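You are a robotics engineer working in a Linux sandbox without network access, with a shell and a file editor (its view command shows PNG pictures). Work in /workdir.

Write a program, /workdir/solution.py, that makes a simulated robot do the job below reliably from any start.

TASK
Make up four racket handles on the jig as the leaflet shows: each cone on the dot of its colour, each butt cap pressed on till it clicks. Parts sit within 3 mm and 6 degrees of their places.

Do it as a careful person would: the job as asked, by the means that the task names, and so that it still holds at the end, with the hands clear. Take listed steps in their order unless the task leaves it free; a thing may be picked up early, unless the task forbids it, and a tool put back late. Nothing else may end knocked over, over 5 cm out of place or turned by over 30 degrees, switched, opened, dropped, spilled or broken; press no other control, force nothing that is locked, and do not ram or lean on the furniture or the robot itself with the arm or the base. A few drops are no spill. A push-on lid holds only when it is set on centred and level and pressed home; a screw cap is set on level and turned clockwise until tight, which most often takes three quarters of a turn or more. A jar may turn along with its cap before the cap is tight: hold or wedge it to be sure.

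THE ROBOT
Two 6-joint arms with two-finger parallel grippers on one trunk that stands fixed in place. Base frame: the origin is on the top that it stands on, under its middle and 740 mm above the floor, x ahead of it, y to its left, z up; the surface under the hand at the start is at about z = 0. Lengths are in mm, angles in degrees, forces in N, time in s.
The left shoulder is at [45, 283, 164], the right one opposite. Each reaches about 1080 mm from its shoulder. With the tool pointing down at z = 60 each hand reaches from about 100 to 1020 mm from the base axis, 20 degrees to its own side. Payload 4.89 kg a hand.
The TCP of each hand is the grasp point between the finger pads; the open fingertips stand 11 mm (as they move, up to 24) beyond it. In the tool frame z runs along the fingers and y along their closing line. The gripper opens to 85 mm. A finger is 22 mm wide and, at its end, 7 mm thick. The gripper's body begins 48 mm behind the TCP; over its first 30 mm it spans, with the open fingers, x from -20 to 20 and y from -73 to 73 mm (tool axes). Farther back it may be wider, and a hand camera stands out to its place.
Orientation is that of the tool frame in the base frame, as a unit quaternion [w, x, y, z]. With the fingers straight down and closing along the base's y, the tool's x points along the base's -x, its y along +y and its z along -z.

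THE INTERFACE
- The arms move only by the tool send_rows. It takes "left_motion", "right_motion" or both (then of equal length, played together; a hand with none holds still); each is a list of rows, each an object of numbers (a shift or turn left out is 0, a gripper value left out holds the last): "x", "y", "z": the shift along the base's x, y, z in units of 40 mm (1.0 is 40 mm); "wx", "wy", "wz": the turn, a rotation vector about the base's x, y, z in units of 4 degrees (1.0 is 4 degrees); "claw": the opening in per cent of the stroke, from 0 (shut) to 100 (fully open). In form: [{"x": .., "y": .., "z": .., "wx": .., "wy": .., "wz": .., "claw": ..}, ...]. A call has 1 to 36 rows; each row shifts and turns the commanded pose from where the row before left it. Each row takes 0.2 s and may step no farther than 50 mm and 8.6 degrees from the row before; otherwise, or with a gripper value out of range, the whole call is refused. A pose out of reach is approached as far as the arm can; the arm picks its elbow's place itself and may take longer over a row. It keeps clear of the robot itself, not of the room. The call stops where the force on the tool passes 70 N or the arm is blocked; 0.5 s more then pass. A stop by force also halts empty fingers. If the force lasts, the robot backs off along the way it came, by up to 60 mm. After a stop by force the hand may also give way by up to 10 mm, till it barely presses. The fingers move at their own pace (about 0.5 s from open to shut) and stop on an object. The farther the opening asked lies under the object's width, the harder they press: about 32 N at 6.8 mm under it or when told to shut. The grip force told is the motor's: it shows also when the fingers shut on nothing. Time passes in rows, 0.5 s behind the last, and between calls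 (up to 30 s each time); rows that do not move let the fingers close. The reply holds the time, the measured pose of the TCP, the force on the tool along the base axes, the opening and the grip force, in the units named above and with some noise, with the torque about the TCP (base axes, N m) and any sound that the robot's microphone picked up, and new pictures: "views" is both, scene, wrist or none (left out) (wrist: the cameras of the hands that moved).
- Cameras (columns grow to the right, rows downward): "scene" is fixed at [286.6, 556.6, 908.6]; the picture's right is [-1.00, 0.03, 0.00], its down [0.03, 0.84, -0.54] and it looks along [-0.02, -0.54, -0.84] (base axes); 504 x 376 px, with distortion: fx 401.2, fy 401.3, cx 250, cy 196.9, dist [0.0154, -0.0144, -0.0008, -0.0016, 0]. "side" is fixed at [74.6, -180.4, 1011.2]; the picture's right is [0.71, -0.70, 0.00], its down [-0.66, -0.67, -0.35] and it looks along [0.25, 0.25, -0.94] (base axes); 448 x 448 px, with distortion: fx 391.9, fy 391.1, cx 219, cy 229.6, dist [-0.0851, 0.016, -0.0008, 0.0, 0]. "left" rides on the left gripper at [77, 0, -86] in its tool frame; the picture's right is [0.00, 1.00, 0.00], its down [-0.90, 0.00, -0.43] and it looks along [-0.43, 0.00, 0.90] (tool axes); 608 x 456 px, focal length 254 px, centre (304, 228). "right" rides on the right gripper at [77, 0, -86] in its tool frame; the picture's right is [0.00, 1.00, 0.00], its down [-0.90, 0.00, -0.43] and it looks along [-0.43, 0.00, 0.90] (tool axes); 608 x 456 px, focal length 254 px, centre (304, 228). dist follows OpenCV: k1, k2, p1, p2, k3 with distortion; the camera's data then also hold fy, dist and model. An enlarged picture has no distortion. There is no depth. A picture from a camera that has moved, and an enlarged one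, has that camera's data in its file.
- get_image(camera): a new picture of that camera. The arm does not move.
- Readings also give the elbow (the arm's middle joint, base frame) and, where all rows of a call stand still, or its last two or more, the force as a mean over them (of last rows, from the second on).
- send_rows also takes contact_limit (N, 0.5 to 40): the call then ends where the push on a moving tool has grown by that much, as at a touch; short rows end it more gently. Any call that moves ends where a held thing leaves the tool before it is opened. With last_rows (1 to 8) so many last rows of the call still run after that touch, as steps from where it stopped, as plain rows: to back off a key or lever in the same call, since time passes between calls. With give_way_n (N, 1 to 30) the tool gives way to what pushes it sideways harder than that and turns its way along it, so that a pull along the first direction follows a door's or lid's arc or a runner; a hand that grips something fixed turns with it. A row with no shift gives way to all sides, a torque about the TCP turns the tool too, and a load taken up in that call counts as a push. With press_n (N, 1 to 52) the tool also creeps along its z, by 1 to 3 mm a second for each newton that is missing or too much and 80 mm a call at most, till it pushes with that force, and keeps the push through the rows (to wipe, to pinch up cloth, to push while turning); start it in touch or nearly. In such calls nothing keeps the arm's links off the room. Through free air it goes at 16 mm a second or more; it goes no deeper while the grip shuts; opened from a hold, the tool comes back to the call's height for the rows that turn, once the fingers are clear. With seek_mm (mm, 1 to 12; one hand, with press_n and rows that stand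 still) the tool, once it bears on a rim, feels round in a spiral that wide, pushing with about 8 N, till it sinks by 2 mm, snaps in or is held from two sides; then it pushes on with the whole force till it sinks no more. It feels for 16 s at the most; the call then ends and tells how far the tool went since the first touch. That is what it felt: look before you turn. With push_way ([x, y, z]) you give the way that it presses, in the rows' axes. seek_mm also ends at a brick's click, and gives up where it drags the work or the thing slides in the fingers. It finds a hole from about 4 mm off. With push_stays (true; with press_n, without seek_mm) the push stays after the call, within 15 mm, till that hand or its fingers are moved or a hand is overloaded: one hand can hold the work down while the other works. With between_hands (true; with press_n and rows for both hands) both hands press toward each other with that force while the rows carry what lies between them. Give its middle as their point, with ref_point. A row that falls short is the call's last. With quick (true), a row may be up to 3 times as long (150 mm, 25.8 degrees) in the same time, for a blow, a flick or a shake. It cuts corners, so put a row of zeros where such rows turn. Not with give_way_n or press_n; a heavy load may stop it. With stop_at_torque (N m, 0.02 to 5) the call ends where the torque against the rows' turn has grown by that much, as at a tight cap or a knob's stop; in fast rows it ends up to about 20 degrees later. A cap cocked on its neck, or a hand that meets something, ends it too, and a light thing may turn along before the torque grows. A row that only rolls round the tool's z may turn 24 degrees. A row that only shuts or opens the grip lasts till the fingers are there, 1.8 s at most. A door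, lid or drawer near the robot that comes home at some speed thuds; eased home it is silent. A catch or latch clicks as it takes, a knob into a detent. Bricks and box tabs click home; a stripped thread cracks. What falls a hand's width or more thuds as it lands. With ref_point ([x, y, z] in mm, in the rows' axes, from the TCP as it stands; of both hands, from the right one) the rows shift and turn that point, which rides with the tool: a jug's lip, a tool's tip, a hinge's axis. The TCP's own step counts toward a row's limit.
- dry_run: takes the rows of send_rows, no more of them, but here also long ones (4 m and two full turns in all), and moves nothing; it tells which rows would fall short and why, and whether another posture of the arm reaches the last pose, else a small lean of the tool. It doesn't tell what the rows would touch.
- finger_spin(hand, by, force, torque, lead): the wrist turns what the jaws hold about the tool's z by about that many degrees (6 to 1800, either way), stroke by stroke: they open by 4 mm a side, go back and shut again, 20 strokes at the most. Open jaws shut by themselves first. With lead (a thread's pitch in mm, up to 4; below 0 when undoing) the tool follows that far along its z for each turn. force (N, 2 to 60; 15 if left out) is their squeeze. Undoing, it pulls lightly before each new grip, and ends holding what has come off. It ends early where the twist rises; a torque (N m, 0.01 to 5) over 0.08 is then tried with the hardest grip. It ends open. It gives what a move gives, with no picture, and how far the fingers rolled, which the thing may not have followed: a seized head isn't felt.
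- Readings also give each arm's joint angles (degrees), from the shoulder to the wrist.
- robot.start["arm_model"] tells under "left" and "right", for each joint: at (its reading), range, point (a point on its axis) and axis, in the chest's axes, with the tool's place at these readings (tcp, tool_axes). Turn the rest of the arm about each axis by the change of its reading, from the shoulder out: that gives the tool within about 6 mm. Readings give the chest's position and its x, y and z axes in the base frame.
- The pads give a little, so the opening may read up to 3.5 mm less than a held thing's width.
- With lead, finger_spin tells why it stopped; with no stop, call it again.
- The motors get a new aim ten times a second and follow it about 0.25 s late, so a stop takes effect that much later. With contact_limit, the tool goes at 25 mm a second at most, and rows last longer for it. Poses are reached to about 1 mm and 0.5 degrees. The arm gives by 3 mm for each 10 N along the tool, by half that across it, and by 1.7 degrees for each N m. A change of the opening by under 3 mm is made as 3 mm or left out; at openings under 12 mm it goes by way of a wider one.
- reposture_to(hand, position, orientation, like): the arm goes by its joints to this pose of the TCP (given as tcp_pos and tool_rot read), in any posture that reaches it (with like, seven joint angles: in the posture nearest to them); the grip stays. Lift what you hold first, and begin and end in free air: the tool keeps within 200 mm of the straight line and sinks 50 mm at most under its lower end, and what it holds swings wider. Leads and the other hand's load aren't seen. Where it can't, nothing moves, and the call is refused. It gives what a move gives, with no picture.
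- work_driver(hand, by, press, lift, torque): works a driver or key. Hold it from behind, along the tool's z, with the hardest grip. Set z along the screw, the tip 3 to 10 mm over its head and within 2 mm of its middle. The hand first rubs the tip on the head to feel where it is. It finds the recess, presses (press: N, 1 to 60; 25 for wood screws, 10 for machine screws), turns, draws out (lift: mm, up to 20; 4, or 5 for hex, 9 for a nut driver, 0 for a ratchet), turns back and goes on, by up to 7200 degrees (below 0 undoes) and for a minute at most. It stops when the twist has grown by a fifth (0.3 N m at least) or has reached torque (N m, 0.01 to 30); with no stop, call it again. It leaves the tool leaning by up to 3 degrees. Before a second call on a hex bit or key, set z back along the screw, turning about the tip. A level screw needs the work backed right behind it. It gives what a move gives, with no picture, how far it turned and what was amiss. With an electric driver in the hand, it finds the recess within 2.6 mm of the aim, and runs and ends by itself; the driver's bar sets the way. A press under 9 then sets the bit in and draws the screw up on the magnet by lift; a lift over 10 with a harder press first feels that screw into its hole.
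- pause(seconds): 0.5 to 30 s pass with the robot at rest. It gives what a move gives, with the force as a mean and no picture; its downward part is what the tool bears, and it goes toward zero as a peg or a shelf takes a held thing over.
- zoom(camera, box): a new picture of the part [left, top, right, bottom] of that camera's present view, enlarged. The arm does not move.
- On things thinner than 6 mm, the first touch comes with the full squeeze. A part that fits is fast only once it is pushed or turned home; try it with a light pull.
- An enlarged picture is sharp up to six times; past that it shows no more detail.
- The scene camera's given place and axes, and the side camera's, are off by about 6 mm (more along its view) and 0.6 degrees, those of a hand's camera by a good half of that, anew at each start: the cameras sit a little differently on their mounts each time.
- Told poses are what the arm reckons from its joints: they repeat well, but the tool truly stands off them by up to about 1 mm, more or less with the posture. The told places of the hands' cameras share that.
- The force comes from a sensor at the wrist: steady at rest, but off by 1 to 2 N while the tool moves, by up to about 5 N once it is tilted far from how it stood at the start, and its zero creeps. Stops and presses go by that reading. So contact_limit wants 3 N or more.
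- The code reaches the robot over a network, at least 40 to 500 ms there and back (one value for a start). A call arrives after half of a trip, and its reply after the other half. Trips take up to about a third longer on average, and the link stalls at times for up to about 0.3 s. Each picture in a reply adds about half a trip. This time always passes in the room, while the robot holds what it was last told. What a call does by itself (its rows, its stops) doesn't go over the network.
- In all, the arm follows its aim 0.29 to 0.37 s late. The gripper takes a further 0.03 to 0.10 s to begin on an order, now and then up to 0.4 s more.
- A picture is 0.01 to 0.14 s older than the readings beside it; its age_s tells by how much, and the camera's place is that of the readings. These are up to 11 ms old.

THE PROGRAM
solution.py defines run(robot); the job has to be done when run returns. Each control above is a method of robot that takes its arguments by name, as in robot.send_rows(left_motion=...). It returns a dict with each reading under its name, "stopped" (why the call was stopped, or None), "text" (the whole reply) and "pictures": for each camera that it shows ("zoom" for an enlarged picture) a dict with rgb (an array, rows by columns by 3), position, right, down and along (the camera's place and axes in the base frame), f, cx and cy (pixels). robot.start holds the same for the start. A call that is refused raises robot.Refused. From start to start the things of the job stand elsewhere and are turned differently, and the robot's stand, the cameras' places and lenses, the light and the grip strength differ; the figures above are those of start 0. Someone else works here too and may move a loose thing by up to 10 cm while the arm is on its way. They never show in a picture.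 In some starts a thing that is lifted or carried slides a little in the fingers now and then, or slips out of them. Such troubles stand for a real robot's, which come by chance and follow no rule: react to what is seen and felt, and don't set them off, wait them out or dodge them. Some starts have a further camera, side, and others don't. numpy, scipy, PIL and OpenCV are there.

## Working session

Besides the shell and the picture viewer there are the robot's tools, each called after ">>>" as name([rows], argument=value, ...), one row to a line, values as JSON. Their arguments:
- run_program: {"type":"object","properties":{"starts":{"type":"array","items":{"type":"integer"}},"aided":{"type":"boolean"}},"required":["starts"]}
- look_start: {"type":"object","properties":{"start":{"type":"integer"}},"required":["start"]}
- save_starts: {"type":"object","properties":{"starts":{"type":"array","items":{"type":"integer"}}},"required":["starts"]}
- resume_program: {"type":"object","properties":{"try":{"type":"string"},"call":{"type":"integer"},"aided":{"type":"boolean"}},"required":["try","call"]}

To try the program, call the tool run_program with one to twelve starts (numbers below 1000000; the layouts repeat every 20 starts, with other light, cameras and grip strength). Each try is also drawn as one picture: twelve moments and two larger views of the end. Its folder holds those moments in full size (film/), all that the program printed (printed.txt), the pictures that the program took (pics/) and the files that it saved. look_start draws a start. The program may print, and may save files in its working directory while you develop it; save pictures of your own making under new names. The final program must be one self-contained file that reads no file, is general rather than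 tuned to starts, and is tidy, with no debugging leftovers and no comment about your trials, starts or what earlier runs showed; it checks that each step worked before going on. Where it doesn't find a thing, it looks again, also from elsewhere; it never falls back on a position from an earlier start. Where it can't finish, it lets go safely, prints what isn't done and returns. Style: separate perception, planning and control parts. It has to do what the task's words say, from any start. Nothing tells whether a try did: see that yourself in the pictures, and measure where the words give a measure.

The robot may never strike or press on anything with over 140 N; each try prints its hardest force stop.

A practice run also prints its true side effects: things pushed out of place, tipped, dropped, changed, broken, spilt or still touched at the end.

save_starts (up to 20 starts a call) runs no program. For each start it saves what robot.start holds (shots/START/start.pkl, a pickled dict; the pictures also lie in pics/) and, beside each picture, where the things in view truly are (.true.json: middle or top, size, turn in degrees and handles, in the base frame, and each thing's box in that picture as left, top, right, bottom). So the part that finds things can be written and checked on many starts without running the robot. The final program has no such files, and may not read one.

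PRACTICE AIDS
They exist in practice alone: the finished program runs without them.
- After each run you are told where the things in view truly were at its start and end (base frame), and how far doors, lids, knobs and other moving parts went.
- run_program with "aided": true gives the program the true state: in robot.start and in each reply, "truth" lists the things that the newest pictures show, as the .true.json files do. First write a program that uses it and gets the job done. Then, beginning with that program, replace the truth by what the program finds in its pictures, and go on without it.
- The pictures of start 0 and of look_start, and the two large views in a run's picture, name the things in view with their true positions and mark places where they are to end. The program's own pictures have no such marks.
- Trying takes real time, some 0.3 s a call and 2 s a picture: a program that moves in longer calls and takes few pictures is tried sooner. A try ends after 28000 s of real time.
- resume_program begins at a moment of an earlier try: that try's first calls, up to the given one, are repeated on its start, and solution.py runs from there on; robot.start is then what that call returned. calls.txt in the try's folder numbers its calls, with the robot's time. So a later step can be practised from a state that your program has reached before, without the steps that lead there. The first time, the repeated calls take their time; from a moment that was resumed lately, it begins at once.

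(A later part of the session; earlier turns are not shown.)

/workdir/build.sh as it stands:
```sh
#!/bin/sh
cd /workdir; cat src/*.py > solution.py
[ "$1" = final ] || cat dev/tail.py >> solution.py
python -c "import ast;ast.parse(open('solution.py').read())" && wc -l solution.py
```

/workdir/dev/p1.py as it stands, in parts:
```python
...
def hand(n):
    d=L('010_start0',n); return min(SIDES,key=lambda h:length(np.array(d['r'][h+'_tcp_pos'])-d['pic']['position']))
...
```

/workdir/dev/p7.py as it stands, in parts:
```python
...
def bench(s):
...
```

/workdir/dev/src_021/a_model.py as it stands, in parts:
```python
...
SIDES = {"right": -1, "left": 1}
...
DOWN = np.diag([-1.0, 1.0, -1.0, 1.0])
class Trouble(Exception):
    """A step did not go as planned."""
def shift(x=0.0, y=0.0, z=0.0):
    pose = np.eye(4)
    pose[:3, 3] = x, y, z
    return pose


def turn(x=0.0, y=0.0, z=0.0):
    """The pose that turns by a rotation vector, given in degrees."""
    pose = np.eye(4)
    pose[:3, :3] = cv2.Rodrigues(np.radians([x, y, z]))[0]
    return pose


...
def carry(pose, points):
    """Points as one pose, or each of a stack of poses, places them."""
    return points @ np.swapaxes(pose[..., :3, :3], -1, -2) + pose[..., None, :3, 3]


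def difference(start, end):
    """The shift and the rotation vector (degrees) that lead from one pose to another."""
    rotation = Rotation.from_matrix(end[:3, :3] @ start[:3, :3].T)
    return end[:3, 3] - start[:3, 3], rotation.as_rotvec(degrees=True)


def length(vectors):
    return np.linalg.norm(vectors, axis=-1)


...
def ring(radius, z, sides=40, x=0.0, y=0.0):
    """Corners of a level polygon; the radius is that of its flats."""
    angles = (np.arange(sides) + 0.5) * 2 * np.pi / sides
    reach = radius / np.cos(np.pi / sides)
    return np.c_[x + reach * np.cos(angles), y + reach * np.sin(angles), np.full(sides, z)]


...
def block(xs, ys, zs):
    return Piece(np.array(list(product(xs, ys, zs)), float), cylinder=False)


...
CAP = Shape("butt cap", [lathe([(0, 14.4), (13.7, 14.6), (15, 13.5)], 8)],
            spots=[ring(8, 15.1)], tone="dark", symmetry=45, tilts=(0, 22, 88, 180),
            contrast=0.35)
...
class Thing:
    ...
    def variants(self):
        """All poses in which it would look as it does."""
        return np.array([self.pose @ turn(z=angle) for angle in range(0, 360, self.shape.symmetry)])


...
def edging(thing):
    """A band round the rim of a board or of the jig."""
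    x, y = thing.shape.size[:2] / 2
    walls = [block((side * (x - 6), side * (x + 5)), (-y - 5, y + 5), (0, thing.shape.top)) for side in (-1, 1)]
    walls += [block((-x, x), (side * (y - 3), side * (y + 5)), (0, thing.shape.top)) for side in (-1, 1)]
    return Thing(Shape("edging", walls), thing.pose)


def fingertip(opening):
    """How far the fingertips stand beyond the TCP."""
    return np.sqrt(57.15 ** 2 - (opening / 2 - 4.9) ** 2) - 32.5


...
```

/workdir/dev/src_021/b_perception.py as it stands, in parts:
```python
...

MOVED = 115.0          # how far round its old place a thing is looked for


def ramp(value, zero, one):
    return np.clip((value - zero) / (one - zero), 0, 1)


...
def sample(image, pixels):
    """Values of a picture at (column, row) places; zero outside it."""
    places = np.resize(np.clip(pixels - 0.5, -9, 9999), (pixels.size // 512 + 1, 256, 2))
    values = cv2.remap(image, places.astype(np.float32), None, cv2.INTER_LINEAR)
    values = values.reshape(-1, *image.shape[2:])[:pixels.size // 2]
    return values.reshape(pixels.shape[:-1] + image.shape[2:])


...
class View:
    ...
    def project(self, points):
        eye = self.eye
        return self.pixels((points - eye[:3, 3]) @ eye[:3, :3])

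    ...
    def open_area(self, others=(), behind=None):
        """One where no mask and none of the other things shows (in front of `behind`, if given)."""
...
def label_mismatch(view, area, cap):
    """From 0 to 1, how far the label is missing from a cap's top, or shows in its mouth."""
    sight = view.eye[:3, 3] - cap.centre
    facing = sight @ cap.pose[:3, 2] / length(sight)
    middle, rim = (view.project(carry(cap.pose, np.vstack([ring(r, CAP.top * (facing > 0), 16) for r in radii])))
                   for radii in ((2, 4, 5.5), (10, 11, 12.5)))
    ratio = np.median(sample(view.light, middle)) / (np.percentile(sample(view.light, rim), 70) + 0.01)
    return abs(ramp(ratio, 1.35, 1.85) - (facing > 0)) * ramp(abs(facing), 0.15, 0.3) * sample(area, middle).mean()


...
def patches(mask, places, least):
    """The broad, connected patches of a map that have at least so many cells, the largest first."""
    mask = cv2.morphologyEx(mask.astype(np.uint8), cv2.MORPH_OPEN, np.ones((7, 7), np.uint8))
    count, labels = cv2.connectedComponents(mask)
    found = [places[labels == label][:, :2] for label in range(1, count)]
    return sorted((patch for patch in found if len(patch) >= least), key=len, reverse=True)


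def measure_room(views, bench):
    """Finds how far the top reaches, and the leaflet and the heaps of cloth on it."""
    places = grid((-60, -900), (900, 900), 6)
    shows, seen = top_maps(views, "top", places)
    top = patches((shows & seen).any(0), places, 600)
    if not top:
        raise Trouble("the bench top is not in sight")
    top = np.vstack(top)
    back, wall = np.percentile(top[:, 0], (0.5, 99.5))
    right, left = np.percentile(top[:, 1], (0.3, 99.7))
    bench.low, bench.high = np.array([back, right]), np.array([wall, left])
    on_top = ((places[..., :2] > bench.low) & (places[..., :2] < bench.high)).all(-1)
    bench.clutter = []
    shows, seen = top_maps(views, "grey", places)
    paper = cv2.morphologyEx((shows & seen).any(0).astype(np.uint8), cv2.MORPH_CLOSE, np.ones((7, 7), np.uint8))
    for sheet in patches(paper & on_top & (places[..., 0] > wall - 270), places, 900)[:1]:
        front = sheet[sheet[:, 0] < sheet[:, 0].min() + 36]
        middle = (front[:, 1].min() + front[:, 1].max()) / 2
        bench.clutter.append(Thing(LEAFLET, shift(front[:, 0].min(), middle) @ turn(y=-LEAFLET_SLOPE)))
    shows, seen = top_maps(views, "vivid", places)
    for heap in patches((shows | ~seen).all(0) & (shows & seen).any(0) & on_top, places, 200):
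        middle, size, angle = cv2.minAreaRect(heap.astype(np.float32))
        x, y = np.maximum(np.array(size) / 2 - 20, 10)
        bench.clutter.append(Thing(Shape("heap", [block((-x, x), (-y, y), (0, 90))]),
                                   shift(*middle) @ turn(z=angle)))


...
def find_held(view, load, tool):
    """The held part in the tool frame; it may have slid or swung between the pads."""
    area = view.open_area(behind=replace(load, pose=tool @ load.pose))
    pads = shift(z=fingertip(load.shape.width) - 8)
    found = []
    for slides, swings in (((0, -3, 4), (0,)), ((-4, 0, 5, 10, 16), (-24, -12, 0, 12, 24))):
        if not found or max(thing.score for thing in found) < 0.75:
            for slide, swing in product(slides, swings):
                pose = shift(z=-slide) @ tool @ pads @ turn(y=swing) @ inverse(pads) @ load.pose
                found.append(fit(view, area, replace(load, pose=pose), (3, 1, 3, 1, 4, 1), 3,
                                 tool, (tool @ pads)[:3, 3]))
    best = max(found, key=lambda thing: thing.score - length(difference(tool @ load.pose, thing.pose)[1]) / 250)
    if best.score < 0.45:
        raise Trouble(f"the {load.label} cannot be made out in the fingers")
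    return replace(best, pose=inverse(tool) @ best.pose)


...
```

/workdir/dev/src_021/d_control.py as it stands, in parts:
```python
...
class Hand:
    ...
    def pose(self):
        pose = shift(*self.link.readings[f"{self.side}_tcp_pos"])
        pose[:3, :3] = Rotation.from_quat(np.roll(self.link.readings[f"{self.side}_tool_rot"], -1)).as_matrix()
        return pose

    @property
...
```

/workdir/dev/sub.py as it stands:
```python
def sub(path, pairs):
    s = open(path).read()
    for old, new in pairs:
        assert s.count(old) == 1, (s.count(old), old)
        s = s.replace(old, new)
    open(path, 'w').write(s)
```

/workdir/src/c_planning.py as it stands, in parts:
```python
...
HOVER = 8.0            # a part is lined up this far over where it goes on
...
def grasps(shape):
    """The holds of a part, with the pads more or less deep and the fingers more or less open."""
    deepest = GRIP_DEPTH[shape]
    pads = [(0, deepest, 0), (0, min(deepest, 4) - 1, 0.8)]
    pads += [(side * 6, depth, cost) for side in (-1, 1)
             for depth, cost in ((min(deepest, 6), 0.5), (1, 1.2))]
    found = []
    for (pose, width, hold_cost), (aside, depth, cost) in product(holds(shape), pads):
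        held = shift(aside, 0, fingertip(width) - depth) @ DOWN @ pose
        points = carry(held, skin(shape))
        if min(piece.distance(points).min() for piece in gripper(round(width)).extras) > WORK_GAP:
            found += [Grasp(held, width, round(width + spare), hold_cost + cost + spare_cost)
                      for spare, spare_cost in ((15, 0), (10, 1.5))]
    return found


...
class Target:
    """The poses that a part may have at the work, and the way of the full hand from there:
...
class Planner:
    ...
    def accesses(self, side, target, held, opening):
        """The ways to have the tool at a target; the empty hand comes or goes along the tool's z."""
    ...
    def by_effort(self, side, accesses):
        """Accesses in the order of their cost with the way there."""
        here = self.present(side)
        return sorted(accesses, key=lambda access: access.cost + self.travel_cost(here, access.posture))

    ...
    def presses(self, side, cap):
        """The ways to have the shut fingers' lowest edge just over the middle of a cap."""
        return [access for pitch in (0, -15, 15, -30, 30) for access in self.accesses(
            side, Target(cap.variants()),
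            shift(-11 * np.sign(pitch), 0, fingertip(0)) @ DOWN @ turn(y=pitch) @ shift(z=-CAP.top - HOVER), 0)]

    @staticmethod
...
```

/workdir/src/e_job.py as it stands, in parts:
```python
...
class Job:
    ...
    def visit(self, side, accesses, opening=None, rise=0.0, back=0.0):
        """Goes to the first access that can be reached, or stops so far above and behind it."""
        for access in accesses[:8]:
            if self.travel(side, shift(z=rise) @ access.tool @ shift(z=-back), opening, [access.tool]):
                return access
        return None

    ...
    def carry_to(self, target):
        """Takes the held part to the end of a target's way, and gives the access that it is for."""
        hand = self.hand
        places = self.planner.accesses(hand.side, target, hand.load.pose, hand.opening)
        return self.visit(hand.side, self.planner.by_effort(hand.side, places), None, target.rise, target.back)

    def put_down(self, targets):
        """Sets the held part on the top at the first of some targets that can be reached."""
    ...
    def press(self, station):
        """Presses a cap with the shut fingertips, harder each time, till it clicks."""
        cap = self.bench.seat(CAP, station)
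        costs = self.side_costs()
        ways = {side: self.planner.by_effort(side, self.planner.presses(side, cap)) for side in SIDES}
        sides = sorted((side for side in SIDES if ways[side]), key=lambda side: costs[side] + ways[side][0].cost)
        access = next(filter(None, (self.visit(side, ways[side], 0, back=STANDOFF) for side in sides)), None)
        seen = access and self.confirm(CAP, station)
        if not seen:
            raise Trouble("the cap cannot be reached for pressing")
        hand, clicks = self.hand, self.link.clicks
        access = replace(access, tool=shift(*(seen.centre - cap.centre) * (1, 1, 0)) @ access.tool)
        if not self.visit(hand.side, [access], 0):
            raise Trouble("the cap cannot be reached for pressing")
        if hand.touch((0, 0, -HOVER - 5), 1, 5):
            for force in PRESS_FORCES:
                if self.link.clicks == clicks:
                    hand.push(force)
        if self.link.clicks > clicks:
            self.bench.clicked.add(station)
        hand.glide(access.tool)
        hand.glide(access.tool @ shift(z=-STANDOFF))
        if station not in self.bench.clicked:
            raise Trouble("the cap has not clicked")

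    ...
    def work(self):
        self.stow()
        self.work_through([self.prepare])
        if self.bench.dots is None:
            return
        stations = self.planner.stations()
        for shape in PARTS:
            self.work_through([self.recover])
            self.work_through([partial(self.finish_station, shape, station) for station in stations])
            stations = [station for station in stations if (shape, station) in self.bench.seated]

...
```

```bash
cd /workdir && cat dev/sub.py && python - <<'E'
import sys; sys.path.insert(0,'dev'); from sub import sub
sub('src/a_model.py',[
('''    x, y = thing.shape.size[:2] / 2
    walls = [block((side * (x - 6), side * (x + 5)), (-y - 5, y + 5), (0, thing.shape.top)) for side in (-1, 1)]
    walls += [block((-x, x), (side * (y - 3), side * (y + 5)), (0, thing.shape.top)) for side in (-1, 1)]
''','''    (x, y), zs = thing.shape.size[:2] / 2, (0, thing.shape.top)
    walls = [block((side * (x - 6), side * (x + 5)), (-y - 5, y + 5), zs) for side in (-1, 1)]
    walls += [block((-x, x), (side * (y - 3), side * (y + 5)), zs) for side in (-1, 1)]
''')])
sub('src/b_perception.py',[
('''    middle, rim = (view.project(carry(cap.pose, np.vstack([ring(r, CAP.top * (facing > 0), 16) for r in radii])))
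                   for radii in ((2, 4, 5.5), (10, 11, 12.5)))
''','''    end = CAP.top * (facing > 0)
    middle, rim = (view.project(carry(cap.pose, np.vstack([ring(radius, end, 16) for radius in radii])))
                   for radii in ((2, 4, 5.5), (10, 11, 12.5)))
'''),
('''    return abs(ramp(ratio, 1.35, 1.85) - (facing > 0)) * ramp(abs(facing), 0.15, 0.3) * sample(area, middle).mean()
''','''    visible = ramp(abs(facing), 0.15, 0.3) * sample(area, middle).mean()
    return abs(ramp(ratio, 1.35, 1.85) - (facing > 0)) * visible
'''),
('''    paper = cv2.morphologyEx((shows & seen).any(0).astype(np.uint8), cv2.MORPH_CLOSE, np.ones((7, 7), np.uint8))
''','''    paper = cv2.morphologyEx((shows & seen).any(0).astype(np.uint8), cv2.MORPH_CLOSE, BRUSH)
'''),
('''cv2.MORPH_OPEN, np.ones((7, 7), np.uint8))''','''cv2.MORPH_OPEN, BRUSH)'''),
('''MOVED = 115.0          # how far round its old place a thing is looked for
''','''MOVED = 115.0                        # how far round its old place a thing is looked for
BRUSH = np.ones((7, 7), np.uint8)    # the finest detail that a map of the bench keeps
'''),
('''    best = max(found, key=lambda thing: thing.score - length(difference(tool @ load.pose, thing.pose)[1]) / 250)
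''','''    best = max(found, key=lambda thing: thing.score - length(difference(expected, thing.pose)[1]) / 250)
'''),
('''    area = view.open_area(behind=replace(load, pose=tool @ load.pose))
''','''    expected = tool @ load.pose
    area = view.open_area(behind=replace(load, pose=expected))
'''),
])
sub('src/c_planning.py',[
('''        return [access for pitch in (0, -15, 15, -30, 30) for access in self.accesses(
            side, Target(cap.variants()),
            shift(-11 * np.sign(pitch), 0, fingertip(0)) @ DOWN @ turn(y=pitch) @ shift(z=-CAP.top - HOVER), 0)]
''','''        found = []
        for pitch in (0, -15, 15, -30, 30):
            edge = shift(-11 * np.sign(pitch), 0, fingertip(0)) @ DOWN @ turn(y=pitch)
            found += self.accesses(side, Target(cap.variants()), edge @ shift(z=-CAP.top - HOVER), 0)
        return found
''')])
sub('src/d_control.py',[
('''        pose = shift(*self.link.readings[f"{self.side}_tcp_pos"])
        pose[:3, :3] = Rotation.from_quat(np.roll(self.link.readings[f"{self.side}_tool_rot"], -1)).as_matrix()
''','''        pose = shift(*self.link.readings[f"{self.side}_tcp_pos"])
        w, x, y, z = self.link.readings[f"{self.side}_tool_rot"]
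        pose[:3, :3] = Rotation.from_quat([x, y, z, w]).as_matrix()
''')])
sub('src/e_job.py',[
('''        places = self.planner.accesses(hand.side, target, hand.load.pose, hand.opening)
        return self.visit(hand.side, self.planner.by_effort(hand.side, places), None, target.rise, target.back)
''','''        places = self.planner.accesses(hand.side, target, hand.load.pose, hand.opening)
        places = self.planner.by_effort(hand.side, places)
        return self.visit(hand.side, places, rise=target.rise, back=target.back)
'''),
('''        sides = sorted((side for side in SIDES if ways[side]), key=lambda side: costs[side] + ways[side][0].cost)
''','''        sides = [side for side in SIDES if ways[side]]
        sides.sort(key=lambda side: costs[side] + ways[side][0].cost)
'''),
('''        if self.bench.dots is None:
            return
''','''        if not all(camera.calibrated for camera in self.eyes.cameras.values()):
            raise Trouble("the cameras could not be set by the jig")
'''),
])
E
./build.sh final && python dev/lint.py 110
```

```text
def sub(path, pairs):
    s = open(path).read()
    for old, new in pairs:
        assert s.count(old) == 1, (s.count(old), old)
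        s = s.replace(old, new)
    open(path, 'w').write(s)
1917 solution.py
unused run 1909
unused arg flat places 606
0 []
```

```bash
cd /workdir && ./build.sh && df -h /workdir | tail -1 && du -sh runs
```

```text
2022 solution.py
/dev/vda        252G  7.5G   74G  10% /
6.0G	runs
```

>>> run_program(starts=[50,52,53,54,55,56,57,58,59,60])

```text
start 50: the program ran to its end; ended at 813 s after 470 calls; force stops 0; side effects: none; picture: runs/022_start50/film.png
truly, at the start (base frame, mm): handle jig middle [282.0, 54.0, 61.0], turned -123.0 degrees; handle cone middle [454.0, -175.0, 33.0], turned 133.0 degrees; wooden handle middle [344.0, 375.0, 83.0], turned 93.0 degrees; handle cone middle [372.0, -201.0, 33.0], turned -7.0 degrees; wooden handle middle [347.0, 303.0, 83.0], turned 43.0 degrees; handle cone middle [483.0, -245.0, 33.0], turned -152.0 degrees; wooden handle middle [424.0, 379.0, 83.0], turned 91.0 degrees; handle cone middle [408.0, -159.0, 33.0], turned 90.0 degrees; wooden handle middle [427.0, 307.0, 83.0], turned 87.0 degrees; butt cap middle [311.0, -134.0, 16.0], turned -162.0 degrees; butt cap middle [325.0, -281.0, 12.0], turned 85.0 degrees; butt cap middle [362.0, -121.0, 16.0], turned 170.0 degrees; butt cap middle [417.0, -114.0, 13.0], turned -92.0 degrees; handle leaflet middle [649.0, 87.0, 133.0], turned -91.0 degrees; handle board middle [386.0, 341.0, 22.0], turned -87.0 degrees; cone board middle [400.0, -195.0, 17.0], turned -90.0 degrees
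truly, at the end (base frame, mm): handle jig middle [282.0, 54.0, 61.0], turned -123.0 degrees; handle cone middle [339.0, 141.0, 51.0], turned 164.0 degrees; wooden handle middle [263.0, 25.0, 139.0], turned 102.0 degrees; handle cone middle [301.0, 83.0, 51.0], turned 26.0 degrees; wooden handle middle [340.0, 141.0, 139.0], turned 12.0 degrees; handle cone middle [263.0, 25.0, 51.0], turned 42.0 degrees; wooden handle middle [301.0, 83.0, 139.0], turned 57.0 degrees; handle cone middle [224.0, -34.0, 51.0], turned 121.0 degrees; wooden handle middle [224.0, -34.0, 139.0], turned 57.0 degrees; butt cap middle [224.0, -34.0, 211.0], turned -168.0 degrees; butt cap middle [340.0, 141.0, 211.0], turned -34.0 degrees; butt cap middle [263.0, 25.0, 211.0], turned -169.0 degrees; butt cap middle [301.0, 83.0, 211.0], turned -78.0 degrees
Trouble: the fingers have missed the blue cone
Trouble: the handle has slipped out of the fingers
All four handles are made up.

start 52: the program ran to its end; ended at 813 s after 460 calls; force stops 0; side effects: none; picture: runs/022_start52/film.png
truly, at the start (base frame, mm): handle jig middle [147.0, 156.0, 61.0], turned 173.0 degrees; handle cone middle [313.0, -296.0, 33.0], turned -153.0 degrees; wooden handle middle [234.0, 337.0, 83.0], turned 95.0 degrees; handle cone middle [336.0, -149.0, 25.0], turned 152.0 degrees; wooden handle middle [234.0, 265.0, 83.0], turned 102.0 degrees; handle cone middle [400.0, -242.0, 33.0], turned 46.0 degrees; wooden handle middle [315.0, 336.0, 83.0], turned 93.0 degrees; handle cone middle [337.0, -233.0, 33.0], turned -94.0 degrees; wooden handle middle [314.0, 265.0, 83.0], turned 88.0 degrees; butt cap middle [244.0, -330.0, 12.0], turned -174.0 degrees; butt cap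 middle [207.0, -227.0, 16.0], turned 12.0 degrees; butt cap middle [262.0, -165.0, 14.0], turned -89.0 degrees; butt cap middle [398.0, -185.0, 16.0], turned 89.0 degrees; handle leaflet middle [568.0, -38.0, 133.0], turned -90.0 degrees; cone board middle [300.0, -245.0, 17.0], turned -90.0 degrees; red t-shirt middle [317.0, -544.0, 32.0], its own corners (two of the hem, then the upper outer ends) [[396.0, -540.0, 1.0], [324.0, -548.0, 1.0], [268.0, -446.0, 1.0], [372.0, -621.0, 1.0]], the middle of its top edge [233.0, -522.0, 5.0], 21% lying open
truly, at the end (base frame, mm): handle jig middle [147.0, 156.0, 61.0], turned 173.0 degrees; handle cone middle [251.0, 144.0, 51.0], turned -93.0 degrees; wooden handle middle [182.0, 152.0, 139.0], turned 83.0 degrees; handle cone middle [181.0, 152.0, 51.0], turned -164.0 degrees; wooden handle middle [43.0, 169.0, 139.0], turned 173.0 degrees; handle cone middle [113.0, 160.0, 51.0], turned 106.0 degrees; wooden handle middle [251.0, 144.0, 139.0], turned 83.0 degrees; handle cone middle [43.0, 168.0, 51.0], turned 52.0 degrees; wooden handle middle [112.0, 160.0, 139.0], turned 84.0 degrees; butt cap middle [112.0, 160.0, 211.0], turned 39.0 degrees; butt cap middle [251.0, 144.0, 211.0], turned 38.0 degrees; butt cap middle [182.0, 152.0, 211.0], turned -97.0 degrees; butt cap middle [43.0, 169.0, 211.0], turned 128.0 degrees
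Trouble: the handle has slipped out of the fingers
All four handles are made up.

start 53: the program ran to its end; ended at 800 s after 459 calls; force stops 0; side effects: none; picture: runs/022_start53/film.png
truly, at the start (base frame, mm): handle jig middle [167.0, 168.0, 61.0], turned 5.0 degrees; handle cone middle [330.0, -251.0, 33.0], turned 8.0 degrees; wooden handle middle [292.0, 380.0, 83.0], turned 91.0 degrees; handle cone middle [266.0, -213.0, 33.0], turned 7.0 degrees; wooden handle middle [293.0, 308.0, 83.0], turned 91.0 degrees; handle cone middle [388.0, -231.0, 33.0], turned 90.0 degrees; wooden handle middle [372.0, 381.0, 83.0], turned 91.0 degrees; handle cone middle [340.0, -138.0, 33.0], turned 88.0 degrees; wooden handle middle [373.0, 309.0, 83.0], turned 91.0 degrees; butt cap middle [195.0, -176.0, 16.0], turned -153.0 degrees; butt cap middle [206.0, -248.0, 16.0], turned -169.0 degrees; butt cap middle [397.0, -101.0, 8.0], turned 18.0 degrees; butt cap middle [250.0, -113.0, 13.0], turned -98.0 degrees; handle leaflet middle [562.0, -4.0, 133.0], turned -92.0 degrees; handle board middle [332.0, 344.0, 22.0], turned -89.0 degrees; cone board middle [300.0, -195.0, 17.0], turned -90.0 degrees
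truly, at the end (base frame, mm): handle jig middle [167.0, 168.0, 61.0], turned 5.0 degrees; handle cone middle [62.0, 159.0, 51.0], turned 79.0 degrees; wooden handle middle [272.0, 177.0, 139.0], turned 96.0 degrees; handle cone middle [132.0, 165.0, 51.0], turned 82.0 degrees; wooden handle middle [202.0, 171.0, 139.0], turned 96.0 degrees; handle cone middle [201.0, 171.0, 51.0], turned 129.0 degrees; wooden handle middle [62.0, 159.0, 139.0], turned 5.0 degrees; handle cone middle [271.0, 177.0, 51.0], turned 126.0 degrees; wooden handle middle [132.0, 165.0, 139.0], turned 95.0 degrees; butt cap middle [132.0, 165.0, 212.0], turned -175.0 degrees; butt cap middle [272.0, 177.0, 211.0], turned -129.0 degrees; butt cap middle [202.0, 171.0, 211.0], turned 5.0 degrees; butt cap middle [62.0, 159.0, 211.0], turned -85.0 degrees
Trouble: the red cone has slipped out of the fingers
All four handles are made up.

start 54: the program ran to its end; ended at 746 s after 436 calls; force stops 0; side effects: none; picture: runs/022_start54/film.png
truly, at the start (base frame, mm): handle jig middle [167.0, 50.0, 61.0], turned -109.0 degrees; handle cone middle [304.0, -249.0, 33.0], turned 9.0 degrees; wooden handle middle [194.0, 351.0, 83.0], turned 111.0 degrees; handle cone middle [280.0, -95.0, 10.0], turned -179.0 degrees; wooden handle middle [220.0, 284.0, 83.0], turned 111.0 degrees; handle cone middle [302.0, -201.0, 33.0], turned 4.0 degrees; wooden handle middle [268.0, 380.0, 83.0], turned 111.0 degrees; handle cone middle [251.0, -192.0, 33.0], turned -87.0 degrees; wooden handle middle [294.0, 313.0, 83.0], turned 111.0 degrees; butt cap middle [352.0, -173.0, 16.0], turned -59.0 degrees; butt cap middle [152.0, -231.0, 16.0], turned 90.0 degrees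; butt cap middle [227.0, -135.0, 16.0], turned 31.0 degrees; butt cap middle [205.0, -217.0, 16.0], turned -99.0 degrees; handle leaflet middle [500.0, 51.0, 133.0], turned -90.0 degrees; cone board middle [250.0, -195.0, 17.0], turned -90.0 degrees; red t-shirt middle [267.0, -494.0, 32.0], its own corners (two of the hem, then the upper outer ends) [[346.0, -490.0, 1.0], [274.0, -498.0, 1.0], [218.0, -396.0, 1.0], [322.0, -571.0, 1.0]], the middle of its top edge [183.0, -472.0, 5.0], 21% lying open
truly, at the end (base frame, mm): handle jig middle [167.0, 50.0, 61.0], turned -109.0 degrees; handle cone middle [200.0, 150.0, 51.0], turned 68.0 degrees; wooden handle middle [134.0, -49.0, 139.0], turned -109.0 degrees; handle cone middle [178.0, 83.0, 51.0], turned -93.0 degrees; wooden handle middle [156.0, 17.0, 139.0], turned 115.0 degrees; handle cone middle [156.0, 17.0, 51.0], turned 78.0 degrees; wooden handle middle [200.0, 150.0, 139.0], turned 116.0 degrees; handle cone middle [133.0, -49.0, 51.0], turned -111.0 degrees; wooden handle middle [178.0, 83.0, 139.0], turned 116.0 degrees; butt cap middle [200.0, 150.0, 211.0], turned -19.0 degrees; butt cap middle [178.0, 83.0, 211.0], turned 116.0 degrees; butt cap middle [156.0, 17.0, 211.0], turned 26.0 degrees; butt cap middle [134.0, -49.0, 211.0], turned -109.0 degrees; unwinder leaflet middle [529.0, -365.0, 813.0], turned -90.0 degrees
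All four handles are made up.

start 55: the program ran to its end; ended at 798 s after 445 calls; force stops 0; side effects: none; picture: runs/022_start55/film.png
truly, at the start (base frame, mm): handle jig middle [318.0, -114.0, 61.0], turned 26.0 degrees; handle cone middle [387.0, -247.0, 25.0], turned 176.0 degrees; wooden handle middle [362.0, 235.0, 83.0], turned 84.0 degrees; handle cone middle [466.0, -286.0, 33.0], turned 75.0 degrees; wooden handle middle [355.0, 163.0, 83.0], turned 84.0 degrees; handle cone middle [491.0, -345.0, 33.0], turned 87.0 degrees; wooden handle middle [442.0, 227.0, 83.0], turned 84.0 degrees; handle cone middle [406.0, -359.0, 33.0], turned -67.0 degrees; wooden handle middle [435.0, 155.0, 83.0], turned 84.0 degrees; butt cap middle [302.0, -309.0, 16.0], turned 90.0 degrees; butt cap middle [369.0, -433.0, 12.0], turned 55.0 degrees; butt cap middle [353.0, -335.0, 16.0], turned 68.0 degrees; butt cap middle [357.0, -381.0, 16.0], turned 90.0 degrees; handle leaflet middle [661.0, -106.0, 133.0], turned -90.0 degrees; red t-shirt middle [417.0, -644.0, 32.0], its own corners (two of the hem, then the upper outer ends) [[496.0, -640.0, 1.0], [424.0, -648.0, 1.0], [368.0, -546.0, 1.0], [472.0, -721.0, 1.0]], the middle of its top edge [333.0, -622.0, 5.0], 21% lying open; cone board middle [400.0, -345.0, 17.0], turned -90.0 degrees
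truly, at the end (base frame, mm): handle jig middle [318.0, -114.0, 61.0], turned 26.0 degrees; handle cone middle [224.0, -160.0, 51.0], turned -154.0 degrees; wooden handle middle [224.0, -161.0, 139.0], turned 71.0 degrees; handle cone middle [287.0, -129.0, 51.0], turned 113.0 degrees; wooden handle middle [412.0, -67.0, 139.0], turned 71.0 degrees; handle cone middle [349.0, -99.0, 51.0], turned 133.0 degrees; wooden handle middle [349.0, -99.0, 139.0], turned 73.0 degrees; handle cone middle [412.0, -67.0, 51.0], turned -10.0 degrees; wooden handle middle [287.0, -129.0, 139.0], turned 71.0 degrees; butt cap middle [412.0, -67.0, 211.0], turned 116.0 degrees; butt cap middle [224.0, -161.0, 211.0], turned 115.0 degrees; butt cap middle [349.0, -99.0, 211.0], turned 73.0 degrees; butt cap middle [287.0, -129.0, 211.0], turned 116.0 degrees
All four handles are made up.

start 56: the program ran to its end; ended at 945 s after 444 calls; force stops 0; side effects: none; picture: runs/022_start56/film.png
truly, at the start (base frame, mm): handle jig middle [321.0, 215.0, 61.0], turned -18.0 degrees; handle cone middle [488.0, -85.0, 33.0], turned -4.0 degrees; wooden handle middle [340.0, 431.0, 83.0], turned 90.0 degrees; handle cone middle [425.0, -116.0, 33.0], turned -88.0 degrees; wooden handle middle [340.0, 359.0, 83.0], turned 90.0 degrees; handle cone middle [472.0, -194.0, 33.0], turned 56.0 degrees; wooden handle middle [420.0, 431.0, 83.0], turned 90.0 degrees; handle cone middle [409.0, -58.0, 25.0], turned -29.0 degrees; wooden handle middle [420.0, 359.0, 83.0], turned 90.0 degrees; butt cap middle [250.0, -103.0, 8.0], turned -7.0 degrees; butt cap middle [290.0, -162.0, 16.0], turned -177.0 degrees; butt cap middle [374.0, -149.0, 16.0], turned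 58.0 degrees; butt cap middle [353.0, -48.0, 8.0], turned -85.0 degrees; handle leaflet middle [654.0, 149.0, 133.0], turned -88.0 degrees; cone board middle [400.0, -145.0, 17.0], turned -90.0 degrees; handle board middle [380.0, 395.0, 22.0], turned -90.0 degrees
truly, at the end (base frame, mm): handle jig middle [321.0, 215.0, 61.0], turned -18.0 degrees; handle cone middle [221.0, 247.0, 51.0], turned 42.0 degrees; wooden handle middle [287.0, 226.0, 139.0], turned 27.0 degrees; handle cone middle [287.0, 226.0, 51.0], turned -45.0 degrees; wooden handle middle [421.0, 183.0, 139.0], turned 73.0 degrees; handle cone middle [354.0, 204.0, 51.0], turned 129.0 degrees; wooden handle middle [221.0, 247.0, 139.0], turned 72.0 degrees; handle cone middle [421.0, 183.0, 51.0], turned -14.0 degrees; wooden handle middle [354.0, 204.0, 139.0], turned 72.0 degrees; butt cap middle [221.0, 247.0, 211.0], turned 72.0 degrees; butt cap middle [287.0, 226.0, 211.0], turned -153.0 degrees; butt cap middle [421.0, 183.0, 211.0], turned 72.0 degrees; butt cap middle [354.0, 204.0, 211.0], turned -63.0 degrees
All four handles are made up.

start 57: the program ran to its end; ended at 767 s after 424 calls; force stops 0; side effects: none; picture: runs/022_start57/film.png
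truly, at the start (base frame, mm): handle jig middle [210.0, 175.0, 61.0], turned -90.0 degrees; handle cone middle [300.0, -4.0, 25.0], turned -157.0 degrees; wooden handle middle [240.0, 481.0, 83.0], turned 90.0 degrees; handle cone middle [351.0, -155.0, 33.0], turned -63.0 degrees; wooden handle middle [240.0, 409.0, 83.0], turned 90.0 degrees; handle cone middle [360.0, -39.0, 33.0], turned -144.0 degrees; wooden handle middle [320.0, 481.0, 83.0], turned 90.0 degrees; handle cone middle [308.0, -59.0, 33.0], turned 90.0 degrees; wooden handle middle [320.0, 409.0, 83.0], turned 90.0 degrees; butt cap middle [413.0, -8.0, 12.0], turned -94.0 degrees; butt cap middle [202.0, -131.0, 16.0], turned 90.0 degrees; butt cap middle [245.0, -39.0, 16.0], turned 122.0 degrees; butt cap middle [257.0, -131.0, 16.0], turned 90.0 degrees; handle leaflet middle [564.0, 145.0, 133.0], turned -88.0 degrees; cone board middle [300.0, -95.0, 17.0], turned -90.0 degrees; handle board middle [280.0, 445.0, 22.0], turned -90.0 degrees
truly, at the end (base frame, mm): handle jig middle [210.0, 175.0, 61.0], turned -90.0 degrees; handle cone middle [210.0, 280.0, 51.0], turned -137.0 degrees; wooden handle middle [210.0, 280.0, 139.0], turned -180.0 degrees; handle cone middle [210.0, 210.0, 51.0], turned -35.0 degrees; wooden handle middle [210.0, 210.0, 139.0], turned 180.0 degrees; handle cone middle [210.0, 140.0, 51.0], turned -137.0 degrees; wooden handle middle [210.0, 140.0, 139.0], turned -180.0 degrees; handle cone middle [211.0, 70.0, 51.0], turned 88.0 degrees; wooden handle middle [210.0, 70.0, 139.0], turned 0.0 degrees; butt cap middle [210.0, 280.0, 211.0], turned -45.0 degrees; butt cap middle [210.0, 140.0, 212.0], turned 135.0 degrees; butt cap middle [210.0, 210.0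, 211.0], turned 134.0 degrees; butt cap middle [210.0, 70.0, 211.0], turned 90.0 degrees
All four handles are made up.

start 58: the program ran to its end; ended at 756 s after 433 calls; force stops 0; side effects: none; picture: runs/022_start58/film.png
truly, at the start (base frame, mm): handle jig middle [160.0, -25.0, 61.0], turned -90.0 degrees; handle cone middle [288.0, -248.0, 33.0], turned 156.0 degrees; wooden handle middle [190.0, 281.0, 83.0], turned 90.0 degrees; handle cone middle [287.0, -350.0, 33.0], turned 34.0 degrees; wooden handle middle [190.0, 209.0, 83.0], turned 90.0 degrees; handle cone middle [342.0, -349.0, 33.0], turned -161.0 degrees; wooden handle middle [270.0, 281.0, 83.0], turned 90.0 degrees; handle cone middle [226.0, -195.0, 25.0], turned 108.0 degrees; wooden handle middle [270.0, 209.0, 83.0], turned 90.0 degrees; butt cap middle [199.0, -369.0, 16.0], turned -3.0 degrees; butt cap middle [101.0, -236.0, 8.0], turned -87.0 degrees; butt cap middle [302.0, -198.0, 8.0], turned -154.0 degrees; butt cap middle [213.0, -297.0, 16.0], turned -103.0 degrees; handle leaflet middle [507.0, -47.0, 133.0], turned -89.0 degrees; red t-shirt middle [267.0, -594.0, 32.0], its own corners (two of the hem, then the upper outer ends) [[346.0, -590.0, 1.0], [274.0, -598.0, 1.0], [218.0, -496.0, 1.0], [322.0, -671.0, 1.0]], the middle of its top edge [183.0, -572.0, 5.0], 21% lying open
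truly, at the end (base frame, mm): handle jig middle [160.0, -25.0, 61.0], turned -90.0 degrees; handle cone middle [160.0, 80.0, 51.0], turned 169.0 degrees; wooden handle middle [160.0, 80.0, 139.0], turned 91.0 degrees; handle cone middle [160.0, 10.0, 51.0], turned 24.0 degrees; wooden handle middle [160.0, -60.0, 139.0], turned 46.0 degrees; handle cone middle [159.0, -60.0, 51.0], turned -156.0 degrees; wooden handle middle [160.0, 10.0, 139.0], turned 90.0 degrees; handle cone middle [160.0, -130.0, 51.0], turned 107.0 degrees; wooden handle middle [160.0, -130.0, 139.0], turned 45.0 degrees; butt cap middle [160.0, -60.0, 211.0], turned 1.0 degrees; butt cap middle [160.0, -130.0, 211.0], turned -135.0 degrees; butt cap middle [160.0, 80.0, 211.0], turned -180.0 degrees; butt cap middle [160.0, 10.0, 211.0], turned -90.0 degrees
All four handles are made up.

start 59: the program ran to its end; ended at 731 s after 424 calls; force stops 0; side effects: none; picture: runs/022_start59/film.png
truly, at the start (base frame, mm): handle jig middle [160.0, -25.0, 61.0], turned -90.0 degrees; handle cone middle [319.0, -223.0, 33.0], turned 134.0 degrees; wooden handle middle [206.0, 279.0, 83.0], turned 91.0 degrees; handle cone middle [237.0, -332.0, 33.0], turned 0.0 degrees; wooden handle middle [207.0, 207.0, 83.0], turned 91.0 degrees; handle cone middle [340.0, -284.0, 33.0], turned -173.0 degrees; wooden handle middle [286.0, 281.0, 83.0], turned 91.0 degrees; handle cone middle [271.0, -287.0, 33.0], turned 89.0 degrees; wooden handle middle [287.0, 209.0, 83.0], turned 91.0 degrees; butt cap middle [141.0, -240.0, 16.0], turned -136.0 degrees; butt cap middle [338.0, -379.0, 13.0], turned 153.0 degrees; butt cap middle [231.0, -211.0, 13.0], turned -37.0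 degrees; butt cap middle [196.0, -273.0, 16.0], turned 107.0 degrees; handle leaflet middle [512.0, -60.0, 133.0], turned -93.0 degrees; red t-shirt middle [267.0, -594.0, 32.0], its own corners (two of the hem, then the upper outer ends) [[346.0, -590.0, 1.0], [274.0, -598.0, 1.0], [218.0, -496.0, 1.0], [322.0, -671.0, 1.0]], the middle of its top edge [183.0, -572.0, 5.0], 21% lying open; cone board middle [250.0, -295.0, 17.0], turned -90.0 degrees
truly, at the end (base frame, mm): handle jig middle [160.0, -25.0, 61.0], turned -90.0 degrees; handle cone middle [160.0, 80.0, 51.0], turned 138.0 degrees; wooden handle middle [160.0, -60.0, 139.0], turned 90.0 degrees; handle cone middle [160.0, 10.0, 51.0], turned 29.0 degrees; wooden handle middle [160.0, 11.0, 139.0], turned 91.0 degrees; handle cone middle [160.0, -60.0, 51.0], turned 177.0 degrees; wooden handle middle [160.0, -130.0, 139.0], turned 90.0 degrees; handle cone middle [160.0, -130.0, 51.0], turned 81.0 degrees; wooden handle middle [160.0, 80.0, 139.0], turned 90.0 degrees; butt cap middle [160.0, -60.0, 211.0], turned -135.0 degrees; butt cap middle [160.0, 80.0, 211.0], turned -45.0 degrees; butt cap middle [160.0, -130.0, 211.0], turned -45.0 degrees; butt cap middle [160.0, 11.0, 211.0], turned 136.0 degrees
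All four handles are made up.

start 60: the program ran to its end; ended at 729 s after 422 calls; force stops 0; side effects: none; picture: runs/022_start60/film.png
truly, at the start (base frame, mm): handle jig middle [260.0, 75.0, 61.0], turned -90.0 degrees; handle cone middle [416.0, -161.0, 33.0], turned 6.0 degrees; wooden handle middle [290.0, 381.0, 83.0], turned 90.0 degrees; handle cone middle [309.0, -238.0, 33.0], turned 64.0 degrees; wooden handle middle [290.0, 309.0, 83.0], turned 90.0 degrees; handle cone middle [337.0, -106.0, 25.0], turned -144.0 degrees; wooden handle middle [370.0, 381.0, 83.0], turned 90.0 degrees; handle cone middle [336.0, -162.0, 33.0], turned 124.0 degrees; wooden handle middle [370.0, 309.0, 83.0], turned 90.0 degrees; butt cap middle [246.0, -143.0, 16.0], turned -72.0 degrees; butt cap middle [244.0, -264.0, 16.0], turned -162.0 degrees; butt cap middle [414.0, -211.0, 16.0], turned -2.0 degrees; butt cap middle [402.0, -261.0, 16.0], turned 74.0 degrees; handle leaflet middle [607.0, 71.0, 133.0], turned -89.0 degrees; cone board middle [351.0, -200.0, 17.0], turned -91.0 degrees; handle board middle [330.0, 345.0, 22.0], turned -90.0 degrees
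truly, at the end (base frame, mm): handle jig middle [260.0, 75.0, 61.0], turned -90.0 degrees; handle cone middle [260.0, 180.0, 51.0], turned 82.0 degrees; wooden handle middle [260.0, 40.0, 139.0], turned 90.0 degrees; handle cone middle [260.0, 110.0, 51.0], turned 116.0 degrees; wooden handle middle [260.0, -30.0, 139.0], turned 90.0 degrees; handle cone middle [260.0, 40.0, 51.0], turned -119.0 degrees; wooden handle middle [260.0, 180.0, 139.0], turned 46.0 degrees; handle cone middle [260.0, -29.0, 51.0], turned 106.0 degrees; wooden handle middle [260.0, 110.0, 139.0], turned 90.0 degrees; butt cap middle [260.0, 180.0, 211.0], turned -89.0 degrees; butt cap middle [260.0, 110.0, 211.0], turned -179.0 degrees; butt cap middle [260.0, 40.0, 211.0], turned 0.0 degrees; butt cap middle [260.0, -30.0, 211.0], turned 89.0 degrees
All four handles are made up.
```

```bash
cd /workdir && python dev/ins.py 022 && grep -h "NOROUTE\|DRY\|TROUBLE\|survey False\|track False" runs/022_*/log.txt | cut -c1-200 | head -40; for d in runs/022_*; do echo $d $(grep -c "snap\|click" $d/log.txt); done
```

```text
('butt cap', 'upright', 'plumb') 40 first ok 40 finally ok 40 shift [0.6 0.9 1.7]
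('cone', 'tilted', 'lean') 2 first ok 2 finally ok 2 shift [0.6 0.8 0.9]
('cone', 'upright', 'plumb') 38 first ok 38 finally ok 38 shift [0.5 1.  1.3]
('handle', 'upright', 'plumb') 40 first ok 38 finally ok 40 shift [0.4 0.9 1.1]
       022_start54 [(0, 0.6, 69.6), (1, 0.6, 63.6)]
       022_start55 [(0, 1.1, 58.5), (0, 0.9, 59.5), (1, 0.9, 61.0)]
[399 1091s]     track False cone board [ 401.1 -193.5    4. ] h0.3 t0.0 s0.99 moved [0. 0. 0.]
[350  979s]     track False cone board [ 300.5 -244.9    4. ] h-0.0 t0.0 s0.96 moved [0. 0. 0.]
runs/022_start50 4
runs/022_start52 4
runs/022_start53 4
runs/022_start54 4
runs/022_start55 4
runs/022_start56 4
runs/022_start57 4
runs/022_start58 4
runs/022_start59 4
runs/022_start60 4
```

View /workdir/runs/022_start52/film.png

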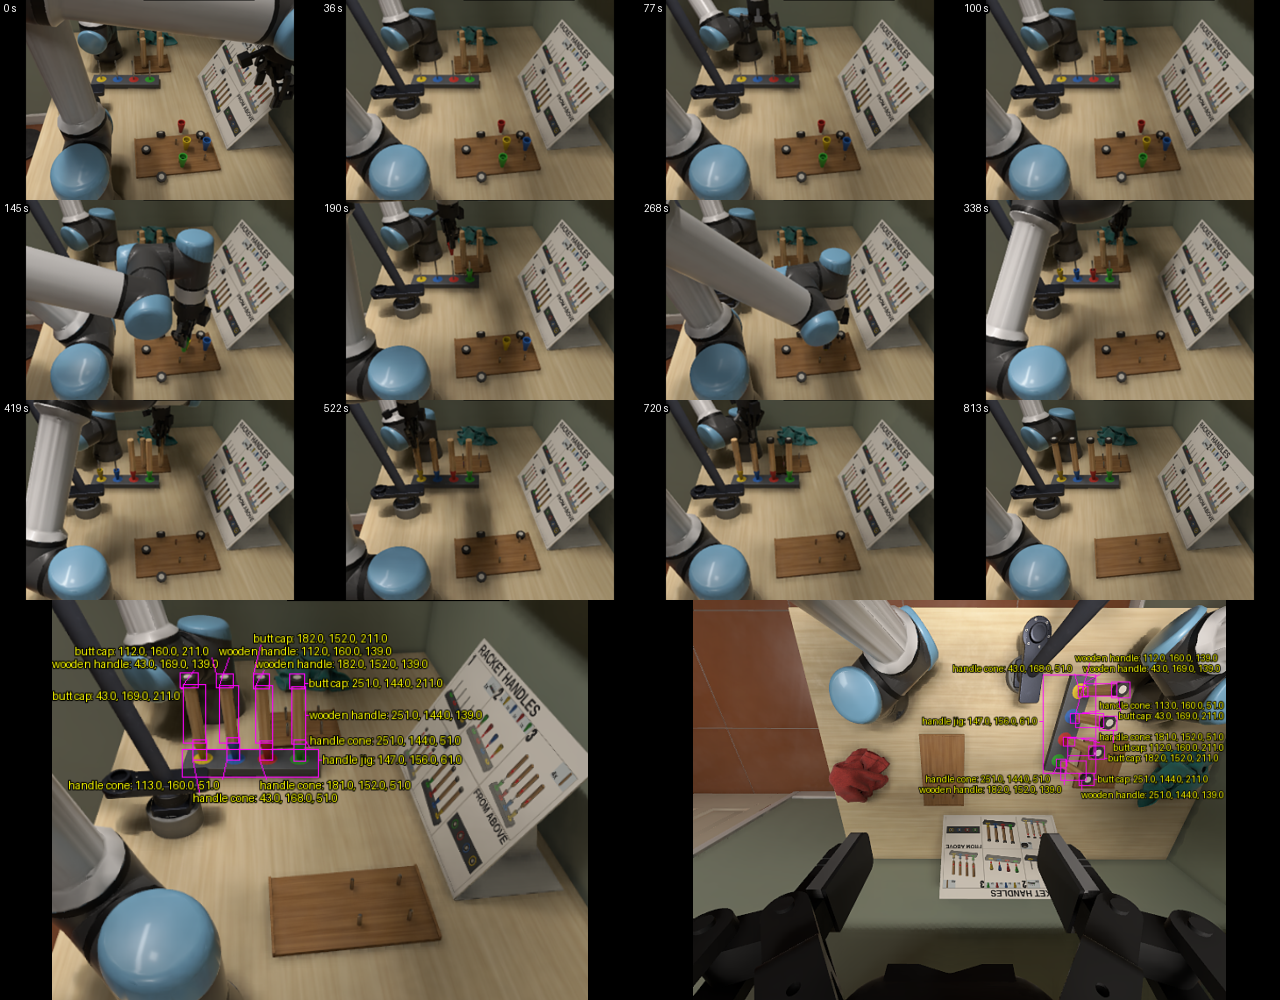

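```bash
cd /workdir && grep -n -B6 -A12 "lower False" runs/022_start55/log.txt | cut -c1-190 | head -34; echo; grep -n -B5 -A7 "lower False" runs/022_start54/log.txt | cut -c1-190; echo; grep -B4 -A22 "slipped" runs/022_start52/log.txt | grep -v "^\[.*\]       \(butt\|cone board\|.* cone\)" | cut -c1-190
```

```text
93-[186  569s] == handle 2
94-[188  573s]   plan right c2.0 g0 open39 lean1 pick1.1 [440.3 226.1 148.2]
95-[190  576s]   examine handle [441.1 226.   83. ] h-4.7 t0.0 s0.98
96-[192  578s]   plan right c1.5 g0 open39 lean0 pick1.1 [441.1 226.  148.2]
97-[201  602s]   held handle [350.6 -98.8 219. ] h-19.2 t0.7 s0.96 moved [0.4 0.1 4.5] [-0.1 -1.2  0.8]
98-[203  606s]   lower from [349.6 -98.7 128.8] t0.5
99:[206  629s]   lower False [349.8 -97.6  58.5] F [0.0, -0.8, 3.9]
100-[211  644s]   held handle [350.3 -98.8 225.6] h-18.8 t0.9 s0.97 moved [ 0.4  0.1 -1.1] [ 0.1 -0.6  0. ]
101-[212  646s]   lower from [349.  -99.  129.2] t0.3
102:[215  665s]   lower False [349.9 -98.7  59.5] F [-0.2, -0.3, 6.8]
103-[220  679s]   held handle [351.  -98.6 225.3] h-18.5 t0.2 s0.98 moved [-0.8 -0.2 -1.5] [-0.1 -0.  -0. ]
104-[221  681s]   lower from [348.8 -98.  129. ] t0.3
105-[224  700s]      right {'contact_limit': 8} [349.2, -99.5, 203.2] F [0.1, -0.3, 1.7] w 24.1 stopped in row 12 (right hand): the force on the tool changed by as mu []
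106-[224  700s]   lower True [349.3 -98.7  61. ] F [0.1, -0.3, 1.7]
107-[228  710s]   seated handle [348.9 -98.2 138.6] h27.8 t0.1 s1.00 off [-0.4  0.4 -0.4]
108-[228  710s] == handle 1
109-[230  713s]   plan right c1.9 g0 open39 lean0 pick1.1 [434.7 154.8 148.2]
110-[232  716s]   examine handle [434.7 154.5  83. ] h-4.6 t0.0 s0.92
111-[234  718s]   plan right c1.5 g0 open39 lean0 pick1.1 [434.7 154.5 148.2]
112-[245  741s]   held handle [ 287.8 -129.8  225.2] h-18.3 t0.2 s0.98 moved [-1.3  0.7 -0.6] [0.3 0.4 0.2]
113-[246  743s]   lower from [ 286.4 -129.8  128.6] t0.2
114-[249  759s]      right {'contact_limit': 8} [285.9, -129.6, 203.1] F [-0.1, 0.0, 2.2] w 24.1 stopped in row 9 (right hand): the force on the tool changed by as muc []

89-[183  552s]   held handle [153.6  18.  230.4] h71.3 t0.8 s0.87 moved [-1.3  0.7 -5.5] [-0.   1.2  0.2]
90-[184  554s]   lower from [155.2  16.7 129. ] t0.1
91-[187  574s]      right {'contact_limit': 8} [155.7, 16.8, 204.3] F [0.5, -0.2, 0.5] w 24.0 stopped in row 5 (right hand): the force on the tool changed by as muc []
92-[188  578s]      right {'contact_limit': 8} [155.8, 16.4, 204.3] F [0.6, 0.1, 0.7] w 24.0 stopped in row 6 (right hand): the force on the tool changed by as muc []
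93-[189  583s]      right {'contact_limit': 8} [155.7, 16.0, 204.3] F [1.0, -0.1, 0.3] w 24.0 stopped in row 6 (right hand): the force on the tool changed by as muc []
94:[189  583s]   lower False [155.4  17.3  69.6] F [1.0, -0.1, 0.3]
95-[194  592s]   held handle [154.8  16.1 217.5] h71.4 t0.0 s0.87 moved [0.8 0.1 6. ] [-0.  -0.1  0. ]
96-[195  594s]   lower from [155.2  17.  129.2] t0.0
97-[198  607s]      right {'contact_limit': 8} [156.0, 17.0, 204.3] F [0.4, -0.8, 0.8] w 24.0 stopped in row 9 (right hand): the force on the tool changed by as muc []
98-[198  607s]   lower True [155.3  17.6  63.6] F [0.4, -0.8, 0.8]
99-[202  615s]   seated handle [155.5  17.2 139. ] h70.7 t0.1 s0.99 off [ 0.3  0.4 -0. ]
100-[202  615s] == handle 0
101-[204  624s]   plan right c4.2 g0 open39 lean17 pick2.2 [194.  350.6 147.8]

[246  719s]     track True jig [147.3 155.5  25.7] h173.1 t0.0 s1.00 moved [-0.3  0.6  0. ]
[247  720s]   examine handle [234.  264.3  83. ] h11.6 t0.0 s0.88
[249  722s]   plan right c1.3 g0 open39 lean0 pick1.1 [234.  264.3 148.2]
[257  741s]      right {} [119.5, 218.2, 276.4] F [-0.7, -0.1, 0.7] w 0.0 stopped in row 7 (right hand): the held thing left the tool; the comma ['heard: thud']
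[257  741s] PRINT Trouble: the handle has slipped out of the fingers
[270  767s] survey True [ -60. -642.] [690. 702.] ['green', 'red', 'blue', 'yellow'] [('leaflet', array([480., -39.])), ('heap', array([ 321., -543.])), ('heap', array([324., 576.]))]
[270  767s]       jig [147.  156.6  25.8] h173.2 t0.0 s0.83
[270  767s]       handle board [274.3 301.    4. ] h-0.7 t0.0 s0.94
[270  767s]       handle [159.7 239.1  75. ] h-6.6 t0.2 s0.99
[270  767s] == handle 3
[273  781s]   plan right c2.5 g0 open39 lean0 pick1.7 [159.6 238.9 140.2]
[274  782s]     track True jig [147.5 155.3  25.8] h173.1 t0.0 s0.98 moved [ 0.5 -1.4  0. ]
[275  784s]   examine handle [160.6 238.3  75. ] h-7.6 t0.0 s1.00
[277  786s]   plan right c1.6 g0 open39 lean0 pick1.4 [160.5 238.3 140.2]
[287  808s]   held handle [ 43.1 168.  224.1] h-6.7 t0.5 s0.90 moved [ 0.4 -0.5  0.1] [-0.2 -0.3 -0. ]
[289  811s]   lower from [ 43.1 168.  129.1] t0.1
[292  831s]      right {'contact_limit': 8} [44.1, 168.8, 203.3] F [-0.3, 0.2, 1.6] w 23.9 stopped in row 12 (right hand): the force on the tool changed by as mu []
[292  831s]   lower True [ 43.4 168.4  63. ] F [-0.3, 0.2, 1.6]
[296  840s]   seated handle [ 43.7 168.1 138.9] h173.3 t0.2 s1.00 off [ 0.4  0.5 -0.1]
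[308  862s] survey True [ -60. -642.] [690. 702.] ['green', 'red', 'blue', 'yellow'] [('leaflet', array([480., -39.])), ('heap', array([ 321., -543.])), ('heap', array([324., 576.]))]
[308  862s]       jig [146.9 156.5  25.8] h173.3 t0.0 s0.83
```

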